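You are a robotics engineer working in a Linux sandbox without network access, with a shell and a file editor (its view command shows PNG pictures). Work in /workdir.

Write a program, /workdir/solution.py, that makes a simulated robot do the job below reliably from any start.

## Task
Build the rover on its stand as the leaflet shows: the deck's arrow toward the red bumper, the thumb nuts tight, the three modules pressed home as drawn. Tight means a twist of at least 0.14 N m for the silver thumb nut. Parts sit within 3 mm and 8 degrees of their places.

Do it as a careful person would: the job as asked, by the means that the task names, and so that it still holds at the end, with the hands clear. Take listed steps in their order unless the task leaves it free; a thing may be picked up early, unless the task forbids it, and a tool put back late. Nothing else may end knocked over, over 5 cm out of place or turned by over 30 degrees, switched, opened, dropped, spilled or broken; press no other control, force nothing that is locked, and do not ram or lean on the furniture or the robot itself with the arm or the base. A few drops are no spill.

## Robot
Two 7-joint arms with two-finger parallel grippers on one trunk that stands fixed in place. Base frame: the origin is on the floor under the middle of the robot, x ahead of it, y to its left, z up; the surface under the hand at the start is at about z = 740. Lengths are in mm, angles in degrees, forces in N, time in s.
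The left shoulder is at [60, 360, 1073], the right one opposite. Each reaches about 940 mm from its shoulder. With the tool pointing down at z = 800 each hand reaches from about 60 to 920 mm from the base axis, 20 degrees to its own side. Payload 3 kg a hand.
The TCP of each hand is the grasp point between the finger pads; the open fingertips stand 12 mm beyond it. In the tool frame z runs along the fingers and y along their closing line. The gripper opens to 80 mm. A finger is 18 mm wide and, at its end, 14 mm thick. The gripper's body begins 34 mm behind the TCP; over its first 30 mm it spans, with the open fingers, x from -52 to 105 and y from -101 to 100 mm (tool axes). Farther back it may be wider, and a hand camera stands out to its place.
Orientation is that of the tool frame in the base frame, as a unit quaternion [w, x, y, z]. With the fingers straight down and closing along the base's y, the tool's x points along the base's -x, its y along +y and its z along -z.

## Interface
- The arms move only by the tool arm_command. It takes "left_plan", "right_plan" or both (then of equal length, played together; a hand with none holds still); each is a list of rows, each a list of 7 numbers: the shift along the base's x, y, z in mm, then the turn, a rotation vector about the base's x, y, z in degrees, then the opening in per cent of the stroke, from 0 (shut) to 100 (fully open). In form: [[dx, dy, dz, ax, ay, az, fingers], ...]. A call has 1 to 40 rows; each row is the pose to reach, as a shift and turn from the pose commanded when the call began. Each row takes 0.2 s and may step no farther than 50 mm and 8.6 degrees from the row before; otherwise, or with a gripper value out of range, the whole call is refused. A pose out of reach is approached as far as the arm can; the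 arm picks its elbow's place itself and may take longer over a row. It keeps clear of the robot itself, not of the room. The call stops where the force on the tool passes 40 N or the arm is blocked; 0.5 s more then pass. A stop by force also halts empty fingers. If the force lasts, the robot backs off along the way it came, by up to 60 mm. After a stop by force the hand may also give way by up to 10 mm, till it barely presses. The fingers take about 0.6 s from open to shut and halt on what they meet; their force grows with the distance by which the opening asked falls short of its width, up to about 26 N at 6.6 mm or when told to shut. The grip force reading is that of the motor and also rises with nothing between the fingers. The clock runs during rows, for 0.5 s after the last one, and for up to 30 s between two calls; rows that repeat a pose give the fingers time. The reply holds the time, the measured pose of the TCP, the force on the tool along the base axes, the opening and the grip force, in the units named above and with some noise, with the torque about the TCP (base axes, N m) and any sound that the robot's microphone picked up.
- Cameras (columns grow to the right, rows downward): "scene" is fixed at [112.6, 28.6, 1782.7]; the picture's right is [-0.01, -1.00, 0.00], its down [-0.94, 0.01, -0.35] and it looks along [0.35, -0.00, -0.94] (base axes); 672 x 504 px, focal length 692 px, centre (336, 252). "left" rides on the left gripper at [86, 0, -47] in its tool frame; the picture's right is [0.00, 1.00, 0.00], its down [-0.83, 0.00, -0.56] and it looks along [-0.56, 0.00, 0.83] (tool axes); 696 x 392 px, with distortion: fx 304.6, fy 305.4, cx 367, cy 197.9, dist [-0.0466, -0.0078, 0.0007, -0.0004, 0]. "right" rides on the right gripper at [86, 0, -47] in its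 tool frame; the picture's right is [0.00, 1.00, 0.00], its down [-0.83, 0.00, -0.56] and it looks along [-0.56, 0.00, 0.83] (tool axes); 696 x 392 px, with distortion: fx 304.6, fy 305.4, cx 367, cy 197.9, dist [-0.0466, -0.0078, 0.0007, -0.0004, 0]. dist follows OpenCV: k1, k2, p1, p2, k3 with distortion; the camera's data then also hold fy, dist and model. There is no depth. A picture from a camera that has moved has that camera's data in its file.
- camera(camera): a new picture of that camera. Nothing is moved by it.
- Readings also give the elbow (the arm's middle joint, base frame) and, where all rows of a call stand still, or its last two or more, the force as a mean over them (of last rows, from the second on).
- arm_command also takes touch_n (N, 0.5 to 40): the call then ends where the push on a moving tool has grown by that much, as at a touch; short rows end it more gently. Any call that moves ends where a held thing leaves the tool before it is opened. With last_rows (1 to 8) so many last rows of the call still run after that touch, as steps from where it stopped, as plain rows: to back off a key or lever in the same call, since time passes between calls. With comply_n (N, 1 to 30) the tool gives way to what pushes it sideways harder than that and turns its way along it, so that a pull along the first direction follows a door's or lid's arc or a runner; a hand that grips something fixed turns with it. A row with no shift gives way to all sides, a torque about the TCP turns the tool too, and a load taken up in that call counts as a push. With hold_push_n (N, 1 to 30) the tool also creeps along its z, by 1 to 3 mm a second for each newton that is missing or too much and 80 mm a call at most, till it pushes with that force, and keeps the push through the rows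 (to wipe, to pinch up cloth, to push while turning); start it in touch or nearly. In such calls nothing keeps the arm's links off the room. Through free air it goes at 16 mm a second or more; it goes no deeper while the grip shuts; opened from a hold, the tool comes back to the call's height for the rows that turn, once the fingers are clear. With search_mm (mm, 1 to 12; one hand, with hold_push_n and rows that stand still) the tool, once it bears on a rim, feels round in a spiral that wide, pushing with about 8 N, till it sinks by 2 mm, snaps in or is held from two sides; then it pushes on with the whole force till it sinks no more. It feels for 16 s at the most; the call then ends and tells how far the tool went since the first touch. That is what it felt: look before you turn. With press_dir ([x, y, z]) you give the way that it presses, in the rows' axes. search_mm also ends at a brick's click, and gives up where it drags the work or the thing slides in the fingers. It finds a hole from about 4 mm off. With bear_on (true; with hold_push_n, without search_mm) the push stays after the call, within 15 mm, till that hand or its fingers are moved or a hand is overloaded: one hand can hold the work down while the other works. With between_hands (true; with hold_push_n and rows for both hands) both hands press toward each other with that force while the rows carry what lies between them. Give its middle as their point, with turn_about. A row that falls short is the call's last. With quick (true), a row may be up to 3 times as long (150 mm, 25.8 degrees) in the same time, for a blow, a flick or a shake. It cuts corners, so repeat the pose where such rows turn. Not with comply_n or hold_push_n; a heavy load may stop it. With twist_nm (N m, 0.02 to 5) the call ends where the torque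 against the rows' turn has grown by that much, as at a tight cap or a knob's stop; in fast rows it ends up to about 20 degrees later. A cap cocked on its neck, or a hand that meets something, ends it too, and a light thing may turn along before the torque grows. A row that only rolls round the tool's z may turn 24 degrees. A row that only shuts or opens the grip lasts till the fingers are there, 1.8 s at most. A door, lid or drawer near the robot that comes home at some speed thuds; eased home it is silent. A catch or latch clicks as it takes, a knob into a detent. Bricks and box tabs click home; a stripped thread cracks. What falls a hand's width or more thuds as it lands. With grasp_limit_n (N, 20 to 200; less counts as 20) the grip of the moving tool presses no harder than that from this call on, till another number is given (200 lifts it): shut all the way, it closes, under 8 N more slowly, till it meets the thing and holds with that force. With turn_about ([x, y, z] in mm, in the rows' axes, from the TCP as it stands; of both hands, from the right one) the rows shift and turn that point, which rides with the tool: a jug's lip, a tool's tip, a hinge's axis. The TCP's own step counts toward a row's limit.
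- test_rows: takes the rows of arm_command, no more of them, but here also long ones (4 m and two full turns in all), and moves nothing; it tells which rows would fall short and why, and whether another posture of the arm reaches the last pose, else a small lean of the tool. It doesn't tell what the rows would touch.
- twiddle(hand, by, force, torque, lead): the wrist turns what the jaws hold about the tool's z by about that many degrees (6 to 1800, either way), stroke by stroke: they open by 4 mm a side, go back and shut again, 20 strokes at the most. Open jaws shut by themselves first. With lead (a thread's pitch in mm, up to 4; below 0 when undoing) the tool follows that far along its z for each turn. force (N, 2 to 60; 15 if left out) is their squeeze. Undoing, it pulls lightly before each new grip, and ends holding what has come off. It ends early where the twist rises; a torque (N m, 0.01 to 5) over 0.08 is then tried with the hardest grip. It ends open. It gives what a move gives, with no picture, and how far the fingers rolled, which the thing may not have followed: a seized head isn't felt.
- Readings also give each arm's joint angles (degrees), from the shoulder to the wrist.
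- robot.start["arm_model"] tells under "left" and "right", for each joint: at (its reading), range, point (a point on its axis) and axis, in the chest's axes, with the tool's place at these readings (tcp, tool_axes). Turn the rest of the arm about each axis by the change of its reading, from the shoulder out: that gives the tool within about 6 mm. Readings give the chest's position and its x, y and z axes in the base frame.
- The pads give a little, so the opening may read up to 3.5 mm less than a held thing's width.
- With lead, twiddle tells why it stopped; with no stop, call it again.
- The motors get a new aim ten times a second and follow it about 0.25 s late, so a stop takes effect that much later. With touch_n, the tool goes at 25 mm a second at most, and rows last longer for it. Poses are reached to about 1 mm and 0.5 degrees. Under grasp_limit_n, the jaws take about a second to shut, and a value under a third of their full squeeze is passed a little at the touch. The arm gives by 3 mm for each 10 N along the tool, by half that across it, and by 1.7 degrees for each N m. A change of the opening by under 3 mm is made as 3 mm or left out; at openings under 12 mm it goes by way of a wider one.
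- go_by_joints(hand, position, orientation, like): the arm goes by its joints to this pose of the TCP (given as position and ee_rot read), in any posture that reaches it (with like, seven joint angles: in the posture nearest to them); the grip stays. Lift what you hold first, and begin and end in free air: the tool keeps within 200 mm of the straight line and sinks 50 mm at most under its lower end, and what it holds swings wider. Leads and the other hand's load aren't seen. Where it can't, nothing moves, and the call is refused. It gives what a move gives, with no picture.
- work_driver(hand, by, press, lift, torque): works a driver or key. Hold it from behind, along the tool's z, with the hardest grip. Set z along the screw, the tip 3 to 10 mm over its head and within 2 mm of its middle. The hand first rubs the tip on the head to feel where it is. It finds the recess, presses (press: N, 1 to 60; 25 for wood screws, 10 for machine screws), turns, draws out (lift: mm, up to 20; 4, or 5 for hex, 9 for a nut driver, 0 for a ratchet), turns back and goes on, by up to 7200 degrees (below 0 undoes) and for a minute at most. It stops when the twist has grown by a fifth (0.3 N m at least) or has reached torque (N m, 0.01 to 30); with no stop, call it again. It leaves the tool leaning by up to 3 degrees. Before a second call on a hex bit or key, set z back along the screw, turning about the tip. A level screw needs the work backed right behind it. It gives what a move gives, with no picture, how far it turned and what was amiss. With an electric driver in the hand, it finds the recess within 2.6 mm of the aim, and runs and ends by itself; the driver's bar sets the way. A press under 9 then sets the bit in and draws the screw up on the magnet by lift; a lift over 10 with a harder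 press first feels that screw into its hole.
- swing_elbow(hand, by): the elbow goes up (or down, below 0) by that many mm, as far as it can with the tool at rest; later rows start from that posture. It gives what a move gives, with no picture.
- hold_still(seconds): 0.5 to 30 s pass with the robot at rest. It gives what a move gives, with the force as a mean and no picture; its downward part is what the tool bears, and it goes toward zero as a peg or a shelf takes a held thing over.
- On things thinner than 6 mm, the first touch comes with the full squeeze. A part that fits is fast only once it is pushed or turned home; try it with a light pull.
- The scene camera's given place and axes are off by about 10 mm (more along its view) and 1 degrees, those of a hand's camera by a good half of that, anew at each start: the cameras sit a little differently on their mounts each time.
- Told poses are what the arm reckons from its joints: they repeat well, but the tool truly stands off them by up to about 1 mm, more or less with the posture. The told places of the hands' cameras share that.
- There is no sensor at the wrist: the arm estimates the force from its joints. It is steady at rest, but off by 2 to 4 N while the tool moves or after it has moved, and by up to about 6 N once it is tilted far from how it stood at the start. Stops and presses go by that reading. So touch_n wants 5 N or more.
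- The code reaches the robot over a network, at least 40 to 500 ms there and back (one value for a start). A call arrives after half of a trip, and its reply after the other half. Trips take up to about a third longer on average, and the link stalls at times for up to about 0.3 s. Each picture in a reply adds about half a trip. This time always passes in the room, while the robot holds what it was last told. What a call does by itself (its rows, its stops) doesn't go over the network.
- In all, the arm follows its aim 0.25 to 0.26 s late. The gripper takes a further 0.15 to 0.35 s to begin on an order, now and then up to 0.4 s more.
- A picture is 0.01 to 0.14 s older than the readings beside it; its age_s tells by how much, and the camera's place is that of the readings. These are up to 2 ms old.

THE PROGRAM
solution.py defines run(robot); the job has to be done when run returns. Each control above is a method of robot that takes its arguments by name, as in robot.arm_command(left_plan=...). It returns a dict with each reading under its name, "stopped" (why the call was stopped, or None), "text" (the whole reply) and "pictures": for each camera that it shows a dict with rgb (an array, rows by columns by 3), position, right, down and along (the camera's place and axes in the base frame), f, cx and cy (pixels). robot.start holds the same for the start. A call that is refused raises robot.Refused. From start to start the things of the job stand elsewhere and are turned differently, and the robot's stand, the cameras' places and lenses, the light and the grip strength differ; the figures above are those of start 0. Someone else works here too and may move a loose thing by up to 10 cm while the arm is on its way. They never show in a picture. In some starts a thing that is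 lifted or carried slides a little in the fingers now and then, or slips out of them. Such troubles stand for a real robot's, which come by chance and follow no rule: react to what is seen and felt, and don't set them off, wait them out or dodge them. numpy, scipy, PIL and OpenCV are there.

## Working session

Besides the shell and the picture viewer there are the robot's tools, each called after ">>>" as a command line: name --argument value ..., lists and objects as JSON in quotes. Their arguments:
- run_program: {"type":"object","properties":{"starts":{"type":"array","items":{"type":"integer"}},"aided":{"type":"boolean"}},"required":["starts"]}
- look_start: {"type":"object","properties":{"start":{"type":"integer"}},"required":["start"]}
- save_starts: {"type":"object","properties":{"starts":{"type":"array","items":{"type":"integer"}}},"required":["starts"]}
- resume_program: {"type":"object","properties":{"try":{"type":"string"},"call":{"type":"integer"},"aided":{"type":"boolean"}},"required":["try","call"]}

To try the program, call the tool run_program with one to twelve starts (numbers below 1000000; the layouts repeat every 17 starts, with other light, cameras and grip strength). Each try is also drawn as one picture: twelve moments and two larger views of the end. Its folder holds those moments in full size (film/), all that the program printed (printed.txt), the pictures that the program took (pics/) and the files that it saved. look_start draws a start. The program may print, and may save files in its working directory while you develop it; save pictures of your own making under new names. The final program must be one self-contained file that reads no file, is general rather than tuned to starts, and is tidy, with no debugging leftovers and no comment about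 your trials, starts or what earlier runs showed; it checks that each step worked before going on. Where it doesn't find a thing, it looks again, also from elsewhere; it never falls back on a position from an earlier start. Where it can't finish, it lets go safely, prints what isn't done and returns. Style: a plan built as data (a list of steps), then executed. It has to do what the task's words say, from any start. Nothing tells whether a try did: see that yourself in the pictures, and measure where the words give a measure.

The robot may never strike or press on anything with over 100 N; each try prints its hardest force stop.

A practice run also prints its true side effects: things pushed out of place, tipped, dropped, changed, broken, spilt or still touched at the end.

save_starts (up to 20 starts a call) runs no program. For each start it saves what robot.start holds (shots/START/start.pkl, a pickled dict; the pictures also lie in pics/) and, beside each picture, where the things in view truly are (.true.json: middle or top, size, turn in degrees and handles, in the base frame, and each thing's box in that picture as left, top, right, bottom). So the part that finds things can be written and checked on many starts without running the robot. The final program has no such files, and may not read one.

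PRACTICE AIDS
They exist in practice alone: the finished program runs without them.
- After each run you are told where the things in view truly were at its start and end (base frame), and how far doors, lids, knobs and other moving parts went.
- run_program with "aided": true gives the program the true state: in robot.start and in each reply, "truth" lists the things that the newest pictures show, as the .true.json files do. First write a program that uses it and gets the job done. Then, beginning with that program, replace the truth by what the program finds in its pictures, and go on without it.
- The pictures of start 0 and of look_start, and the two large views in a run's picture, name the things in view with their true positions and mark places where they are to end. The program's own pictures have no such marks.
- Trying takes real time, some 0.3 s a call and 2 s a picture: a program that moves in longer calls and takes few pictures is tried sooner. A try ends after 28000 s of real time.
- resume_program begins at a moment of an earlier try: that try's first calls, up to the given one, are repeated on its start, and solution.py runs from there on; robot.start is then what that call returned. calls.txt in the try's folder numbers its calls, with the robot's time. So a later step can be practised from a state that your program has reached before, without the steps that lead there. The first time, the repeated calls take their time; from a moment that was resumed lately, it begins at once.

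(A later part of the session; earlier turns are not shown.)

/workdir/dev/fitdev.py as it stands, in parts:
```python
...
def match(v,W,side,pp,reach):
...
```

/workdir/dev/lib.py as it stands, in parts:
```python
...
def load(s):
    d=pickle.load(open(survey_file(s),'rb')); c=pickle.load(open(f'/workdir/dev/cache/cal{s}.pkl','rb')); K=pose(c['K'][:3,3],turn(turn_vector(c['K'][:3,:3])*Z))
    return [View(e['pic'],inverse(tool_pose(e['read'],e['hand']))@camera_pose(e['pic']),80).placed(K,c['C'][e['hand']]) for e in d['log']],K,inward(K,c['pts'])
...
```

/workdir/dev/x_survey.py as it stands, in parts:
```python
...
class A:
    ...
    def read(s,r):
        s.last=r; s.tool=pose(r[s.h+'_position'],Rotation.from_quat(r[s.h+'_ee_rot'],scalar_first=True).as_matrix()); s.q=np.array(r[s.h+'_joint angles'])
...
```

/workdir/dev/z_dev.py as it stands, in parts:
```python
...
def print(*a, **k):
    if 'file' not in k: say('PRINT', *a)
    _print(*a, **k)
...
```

```bash
cd /workdir/dev; cat src/e_find.py src/d_fit.py
```

```text
# ---------------------------------------------------------------- finding parts

RANDOM = np.random.default_rng(0)
PATCH, MAT_BRIGHTNESS = 96, 115
Patch = namedtuple("Patch", "view camera gains doubled shown")
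Finding = namedtuple("Finding", "score share kind pose")


def aimed_patch(view, spot, radius, others):
    """A small picture aimed at a spot: what speaks for each paint, and for edges, beyond what known bodies explain."""
    far, axes = length(spot - view.eye), view.pose[:3, :3] @ turn_onto(Z, inward(view.pose, spot))
    focal, middle = 22 * far / radius, (PATCH - 1) / 2
    steps = (np.arange(PATCH) - middle) / focal
    rays = unit(np.dstack([*np.meshgrid(steps, steps), np.ones((PATCH, PATCH))])) @ axes.T
    uv = view.project(view.eye + far * rays)
    image = sample(blur(view.balanced, max(0.6, 0.5 * view.focal[0] / focal)), uv)
    depth, behind = (a.reshape(PATCH, PATCH) for a in cast(others, view.eye, rays.reshape(-1, 3)))
    backed, shaded = (np.isfinite(s.cast(view.eye, rays.reshape(-1, 3))[0]).reshape(PATCH, PATCH) for s in (BENCH, SHADE))
    backed &= ~shaded | np.isfinite(depth)
    shown = view.shows(uv) & (depth > far - 0.3 * radius)
    maps = paints(image)
    gains = (maps - np.where(backed, np.take_along_axis(maps, behind[None], 0), 0.8)) * shown
    power, direction = slopes(image)
    known = cv2.morphologyEx(np.uint8(behind + np.isfinite(depth)), cv2.MORPH_GRADIENT, np.ones((3, 3))) > 0
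    doubled = direction / (power + 3 * np.sqrt(power) + 2) * shown * np.where(known, 0.3, 1)
    camera = np.array([[focal, 0, middle], [0, focal, middle], Z]) @ inverse(pose(view.eye, axes))[:3]
    return Patch(view, camera, gains, doubled, shown[PATCH // 2 - 12:PATCH // 2 + 12, PATCH // 2 - 12:PATCH // 2 + 12].mean())


def score_poses(kind, poses, patches, sigma):
    """How well the pictures speak for a part in each of these poses."""
    edges, tangents, faces, colours, drawn, telling = kind.sketches
    total = np.zeros(len(poses))
    for patch in patches:
        sight = np.einsum("nji,nj->ni", poses[:, :3, :3], patch.view.eye - poses[:, :3, 3]) - kind.shape.middle
        k = np.argmax(sight @ SIGHTS.T, 1)
        camera = np.float32(patch.camera @ poses)
        e, f = (camera[..., :3] @ points[k] + camera[..., 3:] for points in (edges, faces))
        t = camera[..., :3] @ tangents[k]
        e, f = e[:, :2] / e[:, 2:], f[:, :2] / f[:, 2:]
        u, v = (t[:, :2] - e * t[:, 2:]).swapaxes(0, 1)
        met = nearest(blur(patch.doubled.real, sigma) + 1j * blur(patch.doubled.imag, sigma), e.swapaxes(1, 2))
        total += drawn[k] * np.mean((met.real * (v * v - u * u) - 2 * met.imag * u * v) / (u * u + v * v + 1e-6), 1)
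        gains = np.array([blur(gain, sigma) for gain in patch.gains])
        total += telling[k] * nearest(gains, f.swapaxes(1, 2), colours[k]).mean(1)
    return total / (sum(patch.shown for patch in patches) + 0.1)


def best_views(views, spot, radius, others, count):
    """Near views of a spot that little hides, from directions as different as may be."""
    worth = []
    for view in views:
        probes = spot + 0.6 * radius * directions(14)
        bare = cast(others, view.eye, unit(probes - view.eye))[0] > length(spot - view.eye) - 0.3 * radius
        worth.append(ramp(np.mean(bare & view.shows(view.project(probes))), 0.3, 1) / length(spot - view.eye) ** 2)
    worth, sights, chosen = np.array(worth), np.array([view.eye - spot for view in views]), []
    while len(chosen) < count and worth.max() > 0:
        chosen.append(worth.argmax())
        worth *= ramp(angle(sights, sights[chosen[-1]]), 1, 45)
    return [brightened(views[k], spot, radius, others) for k in chosen]


def brightened(view, spot, radius, others):
    """The view, made brighter as far as the surroundings of a spot lie in shade."""
    around = spot + np.concatenate([far * radius * turn(np.array(ROUND)) @ X for far in (1.2, 1.6)])
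    if spot[2] < PLATE_TOP:
        around[:, 2] = BARE_BENCH.at(around)
        around = around[(around[:, 2] > -1) & np.isinf(cast(others, view.eye, unit(around - view.eye))[0])]
    uv, view = view.project(around), copy.copy(view)
    if view.shows(uv).sum() > 10:
        level = np.percentile(sample(view.balanced, uv[None, view.shows(uv)]).max(-1), 60)
        view.gain = view.gain * np.float32(np.clip(MAT_BRIGHTNESS / level, 1, 2.5))
    return view


def unlike(kind, a, b):
    """How far poses b are from pose a, in mm and degrees, where the part's symmetry is granted."""
    if not kind.round:
        turned = np.min([apart(a @ alike, b)[1] for alike in kind.alike], 0)
    else:
        turned = np.min([angle(s * a[:3, 2], b[..., :3, 2]) for s in np.unique(np.rint(kind.alike[:, 2, 2]))], 0)
    return length(b[..., :3, 3] - a[:3, 3]), turned


def likest(kind, a, b):
    """Of the poses that look like b, the one that is nearest to a."""
    if kind.round:
        axis = max((s * b[:3, 2] for s in np.rint(kind.alike[:, 2, 2])), key=a[:3, 2].dot)
        return pose(b[:3, 3], turn_onto(a[:3, 2], axis) @ a[:3, :3])
    return min(b @ kind.alike, key=lambda other: apart(a, other)[1])


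def shaken(kind, poses, mm, degrees):
    """Poses shifted, and turned about the part's middle, by chance."""
    six = RANDOM.normal(size=(len(poses), 6)) * np.repeat([mm, degrees], 3) * RANDOM.uniform(0.2, 1.2, (len(poses), 1))
    return poses @ pose(kind.shape.middle) @ pose(six[:, :3], turn(six[:, 3:])) @ pose(-kind.shape.middle)


def resting_poses(kind, spot, spread, relief, count=5000):
    """Poses in which a part may lie near a spot."""
    upright = np.array([turn_onto(rest, Z) for rest in kind.rests])
    tilts = RANDOM.normal(size=(count, 3)) * RANDOM.choice([0, 0, 12, 30], (count, 1))
    chosen = (len(upright) * RANDOM.random(count) ** 1.7).astype(int)
    axes = turn(RANDOM.uniform(0, 360, (count, 1)) * Z) @ turn(tilts) @ upright[chosen]
    poses = pose(spot + RANDOM.normal(size=(count, 3)) * spread - axes @ kind.shape.middle, axes)
    corners = carried(poses, kind.corners)
    ground = np.where(RANDOM.random((count, 1)) < 0.5, relief.at(corners), BARE_BENCH.at(corners))
    return moved(poses, (np.maximum(ground, 0) - corners[..., 2]).max(1)[:, None] * Z)


def search(kind, spot, guesses, views, others):
    """The pose of a part near a spot that the pictures speak most for."""
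    radius = kind.shape.radius
    views = best_views(views, spot, min(radius, 40), others, 4)
    patches = [aimed_patch(view, spot, radius, others) for view in views]

    def leaders(poses, sigma, count):
        scores, kept = score_poses(kind, poses, patches, sigma), []
        poses = poses[np.argsort(-scores)[:20 * count]]
        while len(poses) and len(kept) < count:
            kept.append(poses[0])
            mm, degrees = unlike(kind, poses[0], poses)
            poses = poses[(mm > 0.25 * radius) | (degrees > 25)]
        return np.array(kept)

    def climb(poses, sigma, sizes):
        for size in sizes:
            brood = shaken(kind, np.repeat(poses, 50, 0), size * radius, 90 * size)
            brood[::50] = poses
            scores = score_poses(kind, brood, patches, sigma).reshape(-1, 50)
            poses = brood[50 * np.arange(len(poses)) + scores.argmax(1)]
        return poses

    poses = leaders(climb(leaders(guesses, 1.8, 20), 1.2, (0.12, 0.09, 0.06)), 1, 4)
    if score_poses(kind, poses, patches, 0.6).max() < 0.3:
        return Finding(0, 0, kind, poses[0])
    over = pose(kind.shape.middle) @ pose(axes=turn([180 * X, 180 * Y, 180 * Z, 90 * Z, -90 * Z])) @ pose(-kind.shape.middle)
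    poses = leaders(climb(np.concatenate([poses, poses[0] @ over]), 0.7, (0.08, 0.06, 0.04, 0.03, 0.02)), 0.6, 3)
    fits = [fit(kind.shape, start, views, others, (2, 5), (2.5, 1.5)) for start in poses]
    scores = score_poses(kind, np.array([where for where, _ in fits]), patches, 0.6)
    return max((Finding(score, share, kind, where) for score, (where, share) in zip(scores, fits)),
               key=lambda finding: finding.score + 0.5 * finding.share)


def sunk(kind, where, others):
    """The share of a part that would lie deep within the bench or other bodies."""
    points = outward(where, kind.skin)
    return np.any([shape.distance(inward(at, points)) < -2.5 for shape, at in [(BENCH, np.eye(4)), *others]], 0).mean()


def identify(spot, kinds, views, others, relief):
    """Which of these kinds of part lies at a spot, and how; None if none does."""
    patches = [aimed_patch(view, spot, 14, others) for view in best_views(views, spot, 14, others, 3)]
    if not patches:
        return None
    present = np.mean([np.maximum(patch.gains, 0).mean((1, 2)) for patch in patches], 0)
    findings = []
    for kind in kinds:
        tints = np.intersect1d(kind.shape.paint, (BLUE, YELLOW, GREEN, RED, ORANGE))
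        if len(tints) and present[tints].sum() < 0.02:
            continue
        findings.append(search(kind, spot, resting_poses(kind, spot, 3 + 0.2 * kind.shape.radius, relief), views, others))
        for _ in range(2):
            if findings[-1].score > 0.6 and findings[-1].share < 0.68 and not kind.round:
                middle = outward(findings[-1].pose, kind.shape.middle)
                findings.append(search(kind, middle, resting_poses(kind, middle, 2.5, relief), views, others))
        if findings[-1].score > 1 and findings[-1].share > 0.68 and not kind.round:
            break
    findings = [finding for finding in findings if sunk(finding.kind, finding.pose, others) < 0.15]
    best = max(filter(credible, findings), key=merit, default=None)
    return best if best and max(finding.score for finding in findings) < best.score + 0.4 else None


def confirm(kind, where, views, others, doubt=(3, 6)):
    """The finding that comes of fitting a part where it is thought to be; None where no picture shows the place."""
    spot, radius = outward(where, kind.shape.middle), kind.shape.radius
    views = best_views(views, spot, min(radius, 30), others, 4)
    if not views:
        return None
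    where, share = fit(kind.shape, where, views, others, doubt, (5, 2.5, 1.5))
    patches = [aimed_patch(view, spot, radius, others) for view in views]
    return Finding(score_poses(kind, where[None], patches, 0.6)[0], share, kind, where)


def fit_held(kind, held, view, others):
    """How a part sits in the fingers; as one picture tells little of depth, a shift or tilt needs good evidence."""
    slides = (0, 2, -2, 4, -4, 6, 8)
    fits = [fit(kind.shape, moved(held, far * Z), [view], others, (0.2, 0.5, 1, 0.4, 0.6, 0.4), (5, 3, 2)) for far in slides]
    firm, share = fits[np.argmax([share - 0.03 * (abs(at - held)[2, 3] + bool(far)) for far, (at, share) in zip(slides, fits)])]
    free, better = fit(kind.shape, firm, [view], others, (3, 0.5, 3, 3, 10, 0.5), (16, 11, 7, 4, 3, 2))
    deeper = abs(length(free[:3, 3] - view.eye) - length(firm[:3, 3] - view.eye))
    doubt = 0.07 + 0.045 * min(deeper, 4) + kind.round * min(0.03 + 0.015 * apart(firm, free)[1], 0.15)
    return free if better > share + doubt else firm


def merit(finding):
    return finding.share + 0.3 * finding.score


def plausible(finding):
    """Whether a finding is good enough where just that part is expected."""
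    return finding.score > 0.1 and finding.share > 0.5


def credible(finding):
    """Whether a finding is good enough by itself."""
    pale, plain_to_see = finding.kind.shape.paint[0] <= METAL, finding.score > 0.7 and not finding.kind.round
    least = 0.34 - 0.12 * ramp(finding.share, 0.72, 0.82) if pale else 0.62
    return finding.score > least and finding.share > (0.5 if plain_to_see else 0.62)


class Relief:
    """The workplace in cells of a millimetre, and the tool poses that have come to grief in it.

    Its layers hold the top of each cell, and the floor and the negative ceiling of the space under an overhang.
    """

    ORIGIN, SIZE = np.array([-600, -250]), (1300, 620)

    def __init__(self, layers=None, shunned=()):
        self.layers = layers or [np.full(self.SIZE[::-1], -200, np.float32)] * 3
        self.shunned = shunned

    def at(self, points, layer=0):
        return nearest(self.layers[layer], points[..., :2] - self.ORIGIN)

    @cached_property
    def wider(self):
        """The relief with everything in it widened, by each of several margins."""
        reliefs, layers, reached = {}, self.layers, 0
        for margin in (1, 2, 4, 6, 10, 15):
            layers, reached = [grow(layer, margin - reached) for layer in layers[:3 if margin < 6 else 1]], margin
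            reliefs[margin] = Relief(layers)
        return reliefs

    def plus(self, bodies):
        tops, floors, ceilings = (layer.copy() for layer in self.layers)
        for shape, where in bodies:
            corners = outward(where, list(itertools.product(*zip(shape.low, shape.high))))[:, :2] - self.ORIGIN
            (left, near), (right, far) = np.clip([corners.min(0), corners.max(0) + 2], 0, self.SIZE).astype(int)
            rows, cols = (grid.ravel() for grid in np.mgrid[near:far, left:right])
            for k in range(0, len(rows), 20000):
                cells, hits = (rows[k:k + 20000], cols[k:k + 20000]), []
                for eye in np.r_[corners.mean(0) + self.ORIGIN, 0] + np.outer((1e6, -1e6), Z):
                    rays = unit(np.c_[np.transpose(cells[::-1]) + self.ORIGIN, 0 * cells[0]] - eye)
                    hits.append(eye[2] + rays[:, 2] * cast([(shape, where)], eye, rays)[0])
                top, bottom = hits
                aloft = bottom > floors[cells] + 12
                tops[cells] = np.maximum(tops[cells], top)
                floors[cells] = np.maximum(floors[cells], np.where(aloft & (top > MAT_TOP + 1), -np.inf, top))
                ceilings[cells] = np.maximum(ceilings[cells], np.where(top > floors[cells] + 1, 3 - bottom, -np.inf))
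        return Relief([tops, floors, ceilings], self.shunned)


BARE_BENCH = Relief().plus([(BENCH, np.eye(4))])


def odd_spots(views, bodies, centre, radius):
    """Places, the plainest first, where the pictures agree on something that the known bodies don't explain."""
    low, high = TABLE.centre - TABLE.half + (30, 3, 0), TABLE.centre + TABLE.half - (40, 230, 0)
    low, high = np.maximum(low, centre - radius), np.minimum(high, centre + radius)
    if (high - low)[:2].min() < 10:
        return []
    grid = np.stack(np.meshgrid(np.arange(low[0], high[0], 4), np.arange(low[1], high[1], 4), (5, 13, 22, 32)), -1)
    ground = BARE_BENCH.plus(bodies).at(grid)
    grid[..., 2] += np.where(ndimage.minimum_filter(ground, (7, 7, 1)) > 20, np.minimum(ground, 80), BARE_BENCH.at(grid))
    votes, weights = 0, 0.3
    for view in views:
        uv = view.project(grid)
        weight = view.shows(uv) * (1 - nearest(view.cover(bodies, 5), uv)) * np.minimum(250 / length(grid - view.eye), 1.1) ** 4
        votes, weights = votes + weight * nearest(view.busy, uv / 2), weights + weight
    odd = ndimage.gaussian_filter(votes / weights, (1.2, 1.2, 0))
    odd += 0.5 * ndimage.gaussian_filter(odd, (3, 3, 0))
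    peaks = (odd == ndimage.maximum_filter(odd, (7, 7, 9))) & (odd > 0.4)
    return list(grid[peaks][np.argsort(-odd[peaks])])


def locate_leaflet(views, points):
    """The slanted board behind the mat: its plane from the points that were seen on it, its ends from their brightness."""
    points = points[(points[:, 1] > 130) & (points[:, 2] > 8) & (abs(points[:, 0]) < 450)]
    most, board = 12, None
    for yaw, slope in itertools.product(range(-20, 21), range(35, 76, 5)):
        axes = turn(yaw * Z) @ turn(slope * X)
        local = points @ axes
        level = np.median(local[:, 2]) if len(points) else 0
        flat = local[abs(local[:, 2] - level) < 2.5]
        if len(flat) > most:
            middle = np.percentile(flat[:, 0], (2, 98)).mean(), 160 - level / np.tan(np.radians(slope)), level
            most, board = len(flat), pose(axes @ middle, axes)
    if board is None:
        return []
    strip = outward(board, np.dstack(np.meshgrid(np.arange(-300, 300), np.arange(-150, -70, 2), 0)))
    total, count = 0, 1e-3
    for view in views:
        uv = view.project(strip)
        total, count = total + view.shows(uv) * sample(view.balanced, uv).mean(2), count + view.shows(uv)
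    rise = np.gradient(ndimage.gaussian_filter1d((total / count).mean(0), 1.5))
    return [(LEAFLET, board @ pose((np.argmax(rise[:-LEAFLET_WIDTH] - rise[LEAFLET_WIDTH:]) + LEAFLET_WIDTH / 2 - 300) * X))]


def locate_clutter(views):
    """Large coloured things that lie on the table beside the mat."""
    cell = 10
    low, high = TABLE.centre - TABLE.half, TABLE.centre + TABLE.half
    grid = np.dstack(np.meshgrid(np.arange(low[0], high[0], cell), np.arange(low[1], 400, cell), 15.0))
    votes, count = 0, 0.1
    for view in views:
        uv = view.project(grid)
        colours = sample(view.balanced, uv)
        votes, count = votes + view.shows(uv) * (colours.min(2) < 0.55 * colours.max(2)), count + view.shows(uv)
    labels, _ = ndimage.label((votes / count > 0.6) & (BARE_BENCH.at(grid) < 1))
    large = (labels > 0) & (np.bincount(labels.ravel())[labels] > 120)
    strips = [grid[run][:, 0] for run in ndimage.find_objects(ndimage.label(large, [(0, 1, 0)] * 3)[0])]
    solids = [box(MIXED, (2 * cell, cell * (len(strip) + 1), 50), strip.mean(0)) for strip in strips]
    return [(Shape(solids, step=20), np.eye(4))] if solids else []


# ---------------------------------------------------------------- fitting shapes to pictures

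Match = namedtuple("Match", "view points pixels normals weights")


def match_edges(shape, where, view, others, reach):
    """Pairs a shape's edges with the picture's, up to reach pixels to either side."""
    shown = view.shows(view.project(outward(where, shape.edges[0])))
    index, across, sides = outline(shape, where, view.eye, others, shown)
    if len(index) < 6:
        return None
    points = outward(where, shape.edges[0][index])
    uv = view.project(points)
    along = unit(view.project(points + 0.1 * np.cross(unit(points - view.eye), across)) - uv)
    normals = along[:, ::-1] * (-1, 1)
    normals *= np.sign(np.sum(normals * (view.project(points + 0.1 * across) - uv), 1))[:, None]
    offsets, image = np.arange(-reach - 1.5, reach + 1.6, 0.5), view.balanced
    profile = sum(sample(image, (uv + shift * along)[:, None] + offsets[:, None] * normals[:, None], cv2.INTER_CUBIC)
                  for shift in (-1, 0, 1)) / 3
    rise = (profile[:, 3:] + profile[:, 2:-1] - profile[:, 1:-2] - profile[:, :-3]) / 2
    offsets = (offsets[3:] + offsets[:-3]) / 2
    expected = unit(COLOURS[sides[:, 1]] - COLOURS[sides[:, 0]])
    rise = np.where(sides.max(1, keepdims=True) > METAL, np.einsum("ndc,nc->nd", rise, expected), length(rise))
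    inner = rise[:, 1:-1]
    peaks = inner * (inner >= rise[:, 2:]) * (inner > rise[:, :-2]) * np.exp(-0.85 * (offsets[1:-1] / reach) ** 2)
    rows, best = np.arange(len(uv)), peaks.argmax(1) + 1
    before, top, after = (rise[rows, best + k] for k in (-1, 0, 1))
    shifts = offsets[best] + np.clip(0.25 * (before - after) / np.minimum(before - 2 * top + after, -1e-6), -0.5, 0.5)
    return Match(view, shape.edges[0][index], uv + shifts[:, None] * normals, normals, ramp(top, 4, 24) * (peaks.max(1) > 0))


def edge_misses(matches, where):
    return np.concatenate([np.sum((m.view.project(outward(where, m.points)) - m.pixels) * m.normals, 1) for m in matches])


def fit(shape, start, views, others=(), doubt=(20, 30), reaches=(4, 2.5, 1.5)):
    """Moves a shape till its edges lie on the pictures', trusting start within doubt (mm, degrees).

    Gives the pose and the share of the edges that were found.
    """
    six, share = np.zeros(6), 0.0
    trust = np.diag(2 / np.repeat(doubt, 6 // len(doubt)) ** 2)
    for reach in reaches:
        matches = [m for view in views if (m := match_edges(shape, stepped(start, six), view, others, reach))]
        if not matches:
            return start, 0.0
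        strengths = np.concatenate([m.weights for m in matches])
        misses = edge_misses(matches, stepped(start, six))
        rates = np.array([edge_misses(matches, stepped(start, six + 0.01 * e)) - misses for e in np.eye(6)]) / 0.01
        for scale in np.array([1, 0.6, 0.4, 0.3, 0.3]) * reach:
            weighted = rates * strengths / (1 + (misses / scale) ** 2) ** 2
            change = -np.linalg.solve(weighted @ rates.T + trust, weighted @ misses + trust @ six)
            six, misses = six + change, misses + change @ rates
        share = np.mean(np.sqrt(strengths) * (abs(misses) < 1))
    return stepped(start, six), share
```

```bash
cd /workdir/dev; cat > tilts.py <<'E'
import pickle,sys,re,glob,numpy as np
# true tilt of each carried part at the last in-hand look before it goes in; and final tilts
for d in sorted(glob.glob(f'/workdir/runs/{sys.argv[1]}_start*')):
    T=dict(pickle.load(open(d+'/truth.pkl','rb')))
    L=open(d+'/log.txt').read().splitlines()
    out={};name=None;seatcall=None;tcp=None
    for l in L:
        m=re.match(r'#(\d+) TAKE (.*?) \(',l)
        if m: name=m.group(2)
        m=re.match(r'#(\d+)\s+\. \S+ \S \d+ \[(.*?)\]',l)
        if m: tcp=np.array(eval(m.group(2)))
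        m=re.match(r'#(\d+)\s+held',l)
        if m: seatcall=int(m.group(1)); at=tcp
        m=re.match(r'#(\d+)\s+(sink|push) ',l)
        if m and seatcall:
            key=name.split()[-1]
            ts=[t for t in T.get(seatcall,[]) if key in t['name'].split()]
            if ts:
                t=min(ts,key=lambda t:np.linalg.norm(np.array(t['centre'])-at))
                tl=t.get('tilt',0); tl=min(tl,180-tl)
                out.setdefault(key[:4]+key[-1],[]).append(tl)
            seatcall=None
    fin=[]
    for nm in ('rover controller','motor driver','range sensor'):
        ts=[t for n in sorted(T) for t in T[n] if t['name']==nm]
        fin.append(f"{ts[-1].get('tilt',0)}/{ts[-1]['centre'][2]:.0f}" if ts else '-')
    print(d.split('start')[1],' '.join(f"{k}:{','.join(map(str,v))}" for k,v in out.items()),'| end',*fin)
E
python tilts.py 024
```

```text
102 drive:1,0,0,5 batty:1 spacr:0,0,1,0 deckk:0 nutt:0,0,0,0 contr:1 drivr:1 | end 1/818 0/821 90/749
104 drive:4,3,1,1 batty:1 spacr:0,0,1,1 deckk:0 nutt:0,0,2,0 contr:3 drivr:0 | end 3/818 0/821 -
105 drive:1,1,1,1 batty:0 spacr:0,1,0,0 deckk:0 nutt:0,0,1,1 contr:1 drivr:2 sensr:4 | end 1/817 0/820 4/856
106 drive:1,3,2,1 batty:1 spacr:0,0,0,1 deckk:0 nutt:1,0,4,0 contr:1 drivr:3 | end 1/817 2/821 -
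107 drive:0,1,1,3 batty:1 spacr:0,0,1,0 deckk:0 nutt:0,0,0,0 contr:3 drivr:1 sensr:5,2 | end 2/825 1/829 81/828
109 drive:1,1,2,1 batty:1 spacr:0,0,1,0 deckk:0 nutt:0,0,0,0 contr:1 drivr:1 | end 1/817 0/821 1/875
112 drive:1,5,2,0 batty:1 spacr:0,0,0,0 deckk:0 nutt:0,0,0,0 contr:2 drivr:1 | end 2/817 1/821 -
114 drive:0,0,1,1 batty:1 spacr:0,0,0,1 deckk:0 nutt:0,0,0,0 contr:2 drivr:0 | end 2/817 3/821 -
116 drive:0,1,1,0 batty:0 spacr:0,1,0,0 deckk:1 nutt:0,0,0,0 contr:0 drivr:0 | end 0/817 0/820 -
13 drive:1,5,0,2 batty:1 spacr:0,0,0,0 deckk:0 nutt:0,0,1,0 contr:2 drivr:0 | end 2/817 1/820 -
```

```bash
cd /workdir/dev; cat src/b_kit.py src/h_scene.py
```

```text
# ---------------------------------------------------------------- the kit
# The kit's frame lies on the table under the middle of the chassis: x toward the bumper, z up.

TABLE_HEIGHT, WALL, LEAFLET_WIDTH = 740, 660, 420
MAT_TOP, PLATE_TOP, DECK_TOP, STUD_TOP = 8, 42, 69, 81
CORNERS = [(-1, 1), (1, 1), (-1, -1), (1, -1)]
STUDS = [(40 * a, 36 * b) for a, b in CORNERS]
POCKETS = [(84 * a, 26 * b) for a, b in CORNERS]
BLOCKS = [(x, y) for x in (-280, -190) for y in (17.5, -92.5)]
HOLDERS = [(222, -95, 32), (285, -95, 47), (342, -95, 21.6)]
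DECK_ON_RAILS = (255, 20, 23)

TABLE, MAT = box(PALE, (1220, 700, 30), (50, 137, -15)), box(PALE, (780, 280, MAT_TOP), (0, -55, MAT_TOP / 2))
BENCH = Shape([TABLE, MAT], step=6)
SHADE = Shape([box(DARK, (256, 128, 1), (0, 0, MAT_TOP))])
LEAFLET = Shape([box(MIXED, (LEAFLET_WIDTH + 10, 330, 6), (0, 0, 0))], step=10)
CHASSIS = Shape(
    [box(PALE, (232, 92, 3), (0, 0, 40.5)), box(RED, (10, 79, 9), (120, 0, PLATE_TOP))]
    + [wall for x, y in POCKETS for wall in walls(DARK, (41.1, 35.1), 2, 6.2, (x, y, PLATE_TOP))]
    + walls(DARK, (37.1, 71.1), 2, 6.2, (0, 0, PLATE_TOP))
    + [rod(METAL, 4.5, 38, (x, y, PLATE_TOP + 19)) for x, y in STUDS], step=3)
BOARD = Shape(
    [box(DARK, (130, 70, 31), (0, 0, 23.5)), box(YELLOW, (85, 14, 0.1), (328, -183, MAT_TOP))]
    + [box(DARK, (35.8, 29.8, 22), (x, y, MAT_TOP + 11)) for x, y in BLOCKS]
    + [rod(DARK, 4.2, 6, (10 + 45 * k, -100, MAT_TOP + 3)) for k in range(4)]
    + [wall for x, y, long in HOLDERS for wall in walls(DARK, (6.2, long - 6), 3, 10, (x, y, MAT_TOP))], step=3)
FIXTURES = Shape(CHASSIS.solids + BOARD.solids, step=3)
RAILS = Shape([box(DARK, (9.8, 69.7, 12), (x, 20, MAT_TOP + 6)) for x in (195, 315)], step=3)

DRIVE = Shape([box(BLUE, (40, 34, 20), (0, 0, -0.7)), box(MIXED, (30, 16, 0.1), (0, -2, 9.3)),
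               rod(DARK, 59.2, 9.6, (0, 28, 0), 1), rod(YELLOW, 49.2, 10, (0, 28, 0), 1)])
BATTERY = Shape([box(GREEN, (36, 70, 19), (0, 0, 0))] + [box(WHITE, (14.1, 60.2, 0.1), (x, 0, 9.5)) for x in (-8, 8)])
SPACER = Shape([rod(WHITE, 12.1, 23.8, (0, 0, 0)), rod(DARK, 5.4, 23.9, (0, 0, 0))], step=1.2)
NUT = Shape([rod(METAL, 21.4, 9, (0, 0, 1.5)), rod(METAL, 12.5, 3, (0, 0, -4.5)), rod(DARK, 5.4, 12.1, (0, 0, 0))],
            step=1.5)
DECK = Shape([box(ORANGE, (199.4, 85.6, 3), (0, 0, -1.5)), box(DARK, (19.5, 21.5, 29.6), (0, 0, 14.8)),
              box(DARK, (9, 18.6, 39), (0, 0, 19.5)), box(DARK, (9, 44, 9), (80, 0, 4.5)),
              box(DARK, (9, 28.8, 9), (-78, 0, 4.5))] + [rod(MIXED, 6, 0.1, (x, y, 0)) for x, y in STUDS], step=3)
DRIVER = Shape([box(RED, (34, 40, 0.1), (0, 0, 0)), box(PALE, (34, 40, 1.5), (0, 0, -0.8)),
                box(RED, (34, 40, 0.1), (0, 0, -1.6)), box(DARK, (5.5, 25, 8), (0, 0, -5.6)),
                box(DARK, (15.6, 15.6, 9), (0, 3.1, 4.5))] + [rod(METAL, 6, 6.8, (x, -9, 3.4)) for x in (-12.5, 12.5)])
CONTROLLER = Shape([box(DARK, (21, 51, 1.3), (0, 0, -0.65)), box(DARK, (5.5, 40.4, 8), (0, 0, -5.3)),
                    box(METAL, (7.6, 5.6, 2.6), (0, 25.1, 1.3)), box(METAL, (3.8, 3, 0.8), (4, -9.2, 0.4)),
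                    box(METAL, (13, 2.2, 0.1), (0, -14.2, 0)), box(METAL, (16, 3, 0.1), (0, 23.8, 0))]
                   + [box(METAL, (3.6, 4.3, 1.2), (x, 13.8, 0.6)) for x in (-4.1, 4.1)]
                   + [box(METAL, (2.4, 50, 0.6), (x, 0, 0.3)) for x in (-9.3, 9.3)], step=1.5)
SONAR = Shape([box(WHITE, (12, 46, 22), (0, 0, 0)), box(DARK, (5.5, 14.6, 8), (0, 0, -15))]
              + [rod(METAL, 16, 6, (9, y, 0), 0) for y in (-13, 13)]
              + [rod(DARK, 13.4, 0.1, (12, y, 0), 0) for y in (-13, 13)])

STROKE, FINGERTIP = 80, 12.5
FINGER = Shape([box(DARK, (wide, thick, front - back), (0, thick / 2, (front + back) / 2)) for wide, thick, back, front
                in ((18, 14, -5.5, FINGERTIP), (20, 18, -12, -5.5), (21, 22, -18, -12), (21, 26, -34, -18))])
PALM = Shape([box(WHITE, (40, 202, 30), (0, 0, -49)), box(WHITE, (62, 204, 42), (0, 0, -85)),
              box(WHITE, (26, 30, 38), (-40, 0, -63)), box(DARK, (37, 44, 34), (88.5, 0, -66)),
              box(DARK, (56, 30, 30), (54, 0, -83)), rod(WHITE, 120, 130, (0, 0, -171))])


def finger_poses(opening):
    """Where the two fingers are in the tool frame."""
    return [pose(opening / 2 * Y), pose(-opening / 2 * Y, turn(180 * Z))]


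# Two opposite faces that the jaws can hold: their middle, the size of the box that they bound, the axis
# across them, and how much less this grip is liked than the best one.
Grip = namedtuple("Grip", "centre size axis cost", defaults=[0])
Grasps = namedtuple("Grasps", "tools widths costs families")


class Kind:
    """A sort of part: how it looks, where jaws hold it, which ways up it can rest, and which turns leave it alike."""

    def __init__(self, name, count, shape, grips, steady_rests, other_rests=(), alike=(0 * Z,)):
        self.name, self.count, self.shape, self.grips = name, count, shape, grips
        self.steady_rests, self.rests = unit(steady_rests), unit([steady_rests[0], *other_rests, *steady_rests[1:]])
        self.alike, self.round = pose(axes=turn(np.array(alike))), len(alike) > 2
        self.skin = np.concatenate(shape.rims)
        self.corners = self.skin[np.unique(np.argmax(self.skin @ directions(80).T, 0))]

    @cached_property
    def sketches(self):
        """For each direction of sight: edge points, their tangents, face points, their paints, and both weights."""
        shape, rows = self.shape, []
        points, normals, areas, colours = shape.faces(shape.step)
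        for sight in SIGHTS:
            eye = shape.middle + 200 * sight
            shown = outline(shape, np.eye(4), eye)[0]
            drawn = length(np.cross(shape.edges[1][shown], sight))
            bare = shape.cast(eye, unit(points - eye))[0] > length(points - eye) - 0.05
            telling = bare * areas * abs(normals @ sight) * np.where(colours > METAL, 1, 0.12)
            e, f = (np.searchsorted(np.cumsum(w), (np.arange(48) + 0.5) / 48 * w.sum()) for w in (drawn, telling))
            rows.append((shape.edges[0][shown[e]].T, shape.edges[1][shown[e]].T, points[f].T, colours[f],
                         drawn.sum(), telling.sum()))
        edges, tangents, faces, colours, drawn, telling = map(np.array, zip(*rows))
        return *map(np.float32, (edges, tangents, faces)), colours, drawn / drawn.mean(), telling / telling.mean()

    @cached_property
    def grasps(self):
        """Tool poses in the part's frame at which the pads hold it well and nothing else of the hand meets it."""
        found = []
        for grip in self.grips:
            across, half = np.eye(3)[grip.axis], np.array(grip.size) / 2 * (np.arange(3) != grip.axis)
            face = np.array(list(itertools.product(*(h * spaced(h, 1.5) for h in half))))
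            width, step = grip.size[grip.axis], np.clip(half.max() / 5, 1.5, 4)
            shifts = np.array([(a * step, 0, b) for a in range(-5, 6) for b in np.arange(-half.max() - 12, 4, 0.7 * step)])
            for degrees in np.arange(0, 360, 7.5):
                along = turn(degrees * across) @ np.roll(across, 1)
                axes = np.c_[np.cross(across, along), across, along]
                pads = face @ axes - shifts[:, None]
                depth = np.minimum(9 - abs(pads[..., 0]), np.minimum(FINGERTIP - 0.5 - pads[..., 2], pads[..., 2] + 7))
                hold = np.minimum(ramp(depth, 0, 2.5).sum(1) / np.sum(length(face) < 7.5), 1)
                kept, hold = shifts[hold > 0.33], hold[hold > 0.33]
                skin = (self.skin[::2] - grip.centre) @ axes - kept[:, None]
                beside = np.maximum(abs(skin[..., 0]) - 10, skin[..., 2] - FINGERTIP)
                room = np.minimum(np.where(abs(skin[..., 1]) > width / 2 + 0.3, beside, 9), skin[..., 2] + 33).min(1)
                lever = (self.shape.middle - grip.centre) @ axes - kept - 4 * Z
                costs = grip.cost + 3 * (1 - hold) ** 2 + 0.03 * abs(lever[:, 0]) + 0.01 * abs(lever[:, 2]) + ramp(room, 5, 1)
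                tools, costs = pose(grip.centre + kept @ axes.T, axes)[room > 2], costs[room > 2]
                for flip in (0,) if self.round else (0, 180):
                    found.append((tools @ pose(axes=turn(flip * Z)), width + 0 * costs, costs, len(found) + 0 * costs))
        return Grasps(*(np.concatenate(column) for column in zip(*found)))


SIGHTS = directions(160)
ROUND = [a * Z for a in range(0, 360, 15)]
KINDS = {kind.name: kind for kind in [
    Kind("deck", 1, DECK, [Grip((0, 0, 18), (19.5, 21.5, 22), 1), Grip((0, 0, 18), (19.5, 21.5, 22), 0, 0.3)], [Z]),
    Kind("wheel drive", 4, DRIVE,
         [Grip((0, 0, -0.7), (40, 34, 20), 0), Grip((0, 0, -0.7), (40, 34, 20), 2, 0.3)]
         + [Grip((x, 28, z), (14, 10, 14), 1, 1.0) for x, _, z in turn(np.outer(range(0, 360, 45), Y)) @ (21 * X)]
         + [Grip((0, 28, 0), (59.2, 10, 0), 0, 1.5), Grip((0, 28, 0), (0, 10, 59.2), 2, 1.5)],
         [(0, 0.44, 0.9), Y, -Y, (0.97, 0.24, 0), (-0.97, 0.24, 0), (0, 0.42, -0.91)]),
    Kind("battery", 1, BATTERY, [Grip((0, 0, 0), (36, 70, 19), 0), Grip((0, 0, 0), (36, 70, 19), 2, 0.3),
                                 Grip((0, 0, 0), (36, 70, 19), 1, 1)], [Z, X, -X, -Z, Y, -Y], [], [0 * Z, 180 * Z]),
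    Kind("motor driver", 1, DRIVER, [Grip((0, 0, -0.8), (34, 40, 0), 0), Grip((0, 0, -0.8), (34, 40, 0), 1, 0.1),
                                     Grip((0, 3.1, 4.5), (15.6, 15.6, 9), 1, 0.6)],
         [Z, (0.5, 0, 0.87), (-0.5, 0, 0.87), -Z]),
    Kind("controller", 1, CONTROLLER, [Grip((0, 0, -0.6), (21, 51, 0), 0), Grip((0, 1.2, 0), (8, 53.4, 0), 1, 1.5),
                                       Grip((0, 0, -5.3), (5.5, 40.4, 8), 1, 1)],
         [Z, (1, 0, 1), (-1, 0, 1), -Z]),
    Kind("range sensor", 1, SONAR, [Grip((0, 0, 0), (12, 46, 22), 1), Grip((3, 0, 0), (18, 16, 10), 0, 1),
                                    Grip((0, 0, -4), (5.5, 14.6, 30), 2, 1)], [X, Y, -Y, -X, -Z], [Z]),
    Kind("thumb nut", 4, NUT, [Grip((0, 0, 1.5), (0, 21.4, 9), 1), Grip((0, 0, 0), (9, 9, 12), 2, 0.5)], [Z, X, -Z], [], ROUND),
    Kind("spacer", 4, SPACER, [Grip((0, 0, 0), (0, 12, 24), 1), Grip((0, 0, 0), (8, 8, 24), 2, 0.5)], [Z, X], [],
         ROUND + [turn(half / 2) @ (180 * X) for half in ROUND]),
]}


# ---------------------------------------------------------------- what lies where

class Thing:
    """One part: where and how well it was last seen, how often it was set aside, its seat, and whether it is fast there."""

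    def __init__(self, kind, where, sure=1.0):
        self.kind, self.pose, self.sure = kind, where, sure
        self.stopovers, self.seat, self.fast = 0, None, False

    @property
    def body(self):
        return self.kind.shape, self.pose

    @property
    def spot(self):
        return outward(self.pose, self.kind.shape.middle)


class Scene:
    """The fixed bodies on the table, the parts that have been found, and leads: where to look for the others."""

    def __init__(self, surroundings=()):
        self.things, self.leads, self.once_lost, self.shunned = [], [], [], []
        self.surround(surroundings)

    def surround(self, surroundings):
        self.fixed, self.reliefs = [(FIXTURES, np.eye(4)), (RAILS, np.eye(4)), *surroundings], {}
        self.ground = Relief(BARE_BENCH.layers, self.shunned).plus(self.fixed)

    def leave_behind(self, shift):
        """Shifts all that isn't on the work board, as the frame goes along with the board."""
        self.surround([(shape, shift @ where) for shape, where in self.fixed[2:]])
        for thing in self.things:
            if BARE_BENCH.at(thing.spot) < 1:
                thing.pose = shift @ thing.pose

    def bodies(self, but=None):
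        return self.fixed + [thing.body for thing in self.things if thing is not but]

    def relief(self, but=None):
        bodies = self.bodies(but)[len(self.fixed):]
        key = np.array([where for _, where in bodies]).tobytes()
        if key not in self.reliefs:
            self.reliefs = dict([*self.reliefs.items(), (key, self.ground.plus(bodies))][-2:])
        return self.reliefs[key]

    def loose(self, kind):
        return [thing for thing in self.things if thing.kind is kind and thing.seat is None]

    def seated(self, seat):
        return next((thing for thing in self.things if thing.seat is seat), None)

    def missing(self):
        return [kind for kind in KINDS.values() if sum(thing.kind is kind for thing in self.things) < kind.count]

    def neighbours(self, thing):
        """The loose parts next to one, the nearest first, that haven't been set aside often."""
        gaps = {other: other.kind.shape.distance(inward(other.pose, outward(thing.pose, thing.kind.skin))).min()
                for other in self.things if other is not thing and other.seat is None and other.stopovers < 3}
        return [other for other in sorted(gaps, key=gaps.get) if gaps[other] < 35]

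    def obstacles(self, seat):
        """The loose parts that lie on the rover, or where a seat's part is to be."""
        return [thing for thing in self.things if thing.seat is None and (
            np.all(abs(thing.spot - (0, 0, PLATE_TOP + 100)) < (125, 60, 100))
            or seat.kind.shape.distance(inward(seat.pose, outward(thing.pose, thing.kind.skin))).min() < 3)]

    def lose(self, thing):
        self.things.remove(thing)
        self.once_lost.append(thing)
        self.leads.insert(0, (thing.spot, 130))

    def regain(self, views):
        """Takes back the missing parts that these pictures show, however faintly, where they were lost."""
        for thing in self.once_lost:
            if thing.kind in self.missing() and thing not in self.things and self.distance(thing.spot) > 9:
                finding = confirm(thing.kind, thing.pose, views, self.bodies())
                if finding and plausible(finding):
                    thing.pose, thing.sure = finding.pose, merit(finding)
                    self.things.append(thing)

    def distance(self, spot):
        """How far a spot is from the nearest known part."""
        return min([thing.kind.shape.distance(inward(thing.pose, [spot]))[0] for thing in self.things], default=np.inf)

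    def explain(self, spots, views, any_kind=False):
        """Looks for parts at spots; where a kind then has one too many, its least sure one goes. Gives the spots left."""
        for spot in list(spots):
            if self.missing() and self.distance(spot) > 9:
                kinds = [kind for kind in KINDS.values() if kind in self.missing() or any_kind and self.loose(kind)]
                finding = identify(spot, kinds, views, self.bodies(), self.relief())
                if finding:
                    surplus = finding.kind not in self.missing()
                    self.things.append(Thing(finding.kind, finding.pose, merit(finding)))
                    if surplus:
                        weakest = min(self.loose(finding.kind), key=lambda thing: thing.sure)
                        self.things.remove(weakest)
                        spots = [weakest.spot] + spots
        return [spot for spot in spots if self.distance(spot) > 9]

    def update(self, views, centre=0 * X, radius=1000):
        """Checks the loose parts round a place against new pictures, and looks there for those that are missing."""
        for thing in [thing for thing in self.things if thing.seat is None and length(thing.spot - centre) < radius]:
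            finding = confirm(thing.kind, thing.pose, views, self.bodies(thing))
            if finding and credible(finding):
                thing.pose, thing.sure = finding.pose, merit(finding)
            elif finding:
                self.things.remove(thing)
                self.leads.append((thing.spot, 40))
        spots = self.explain(odd_spots(views, self.bodies(), centre, radius)[:50], views)
        spots = self.explain(self.explain(spots[:5], views, any_kind=True), views)
        self.regain(views)
        self.leads = [(spot, 40) for spot in spots[:3]] + self.leads if self.missing() else []
```

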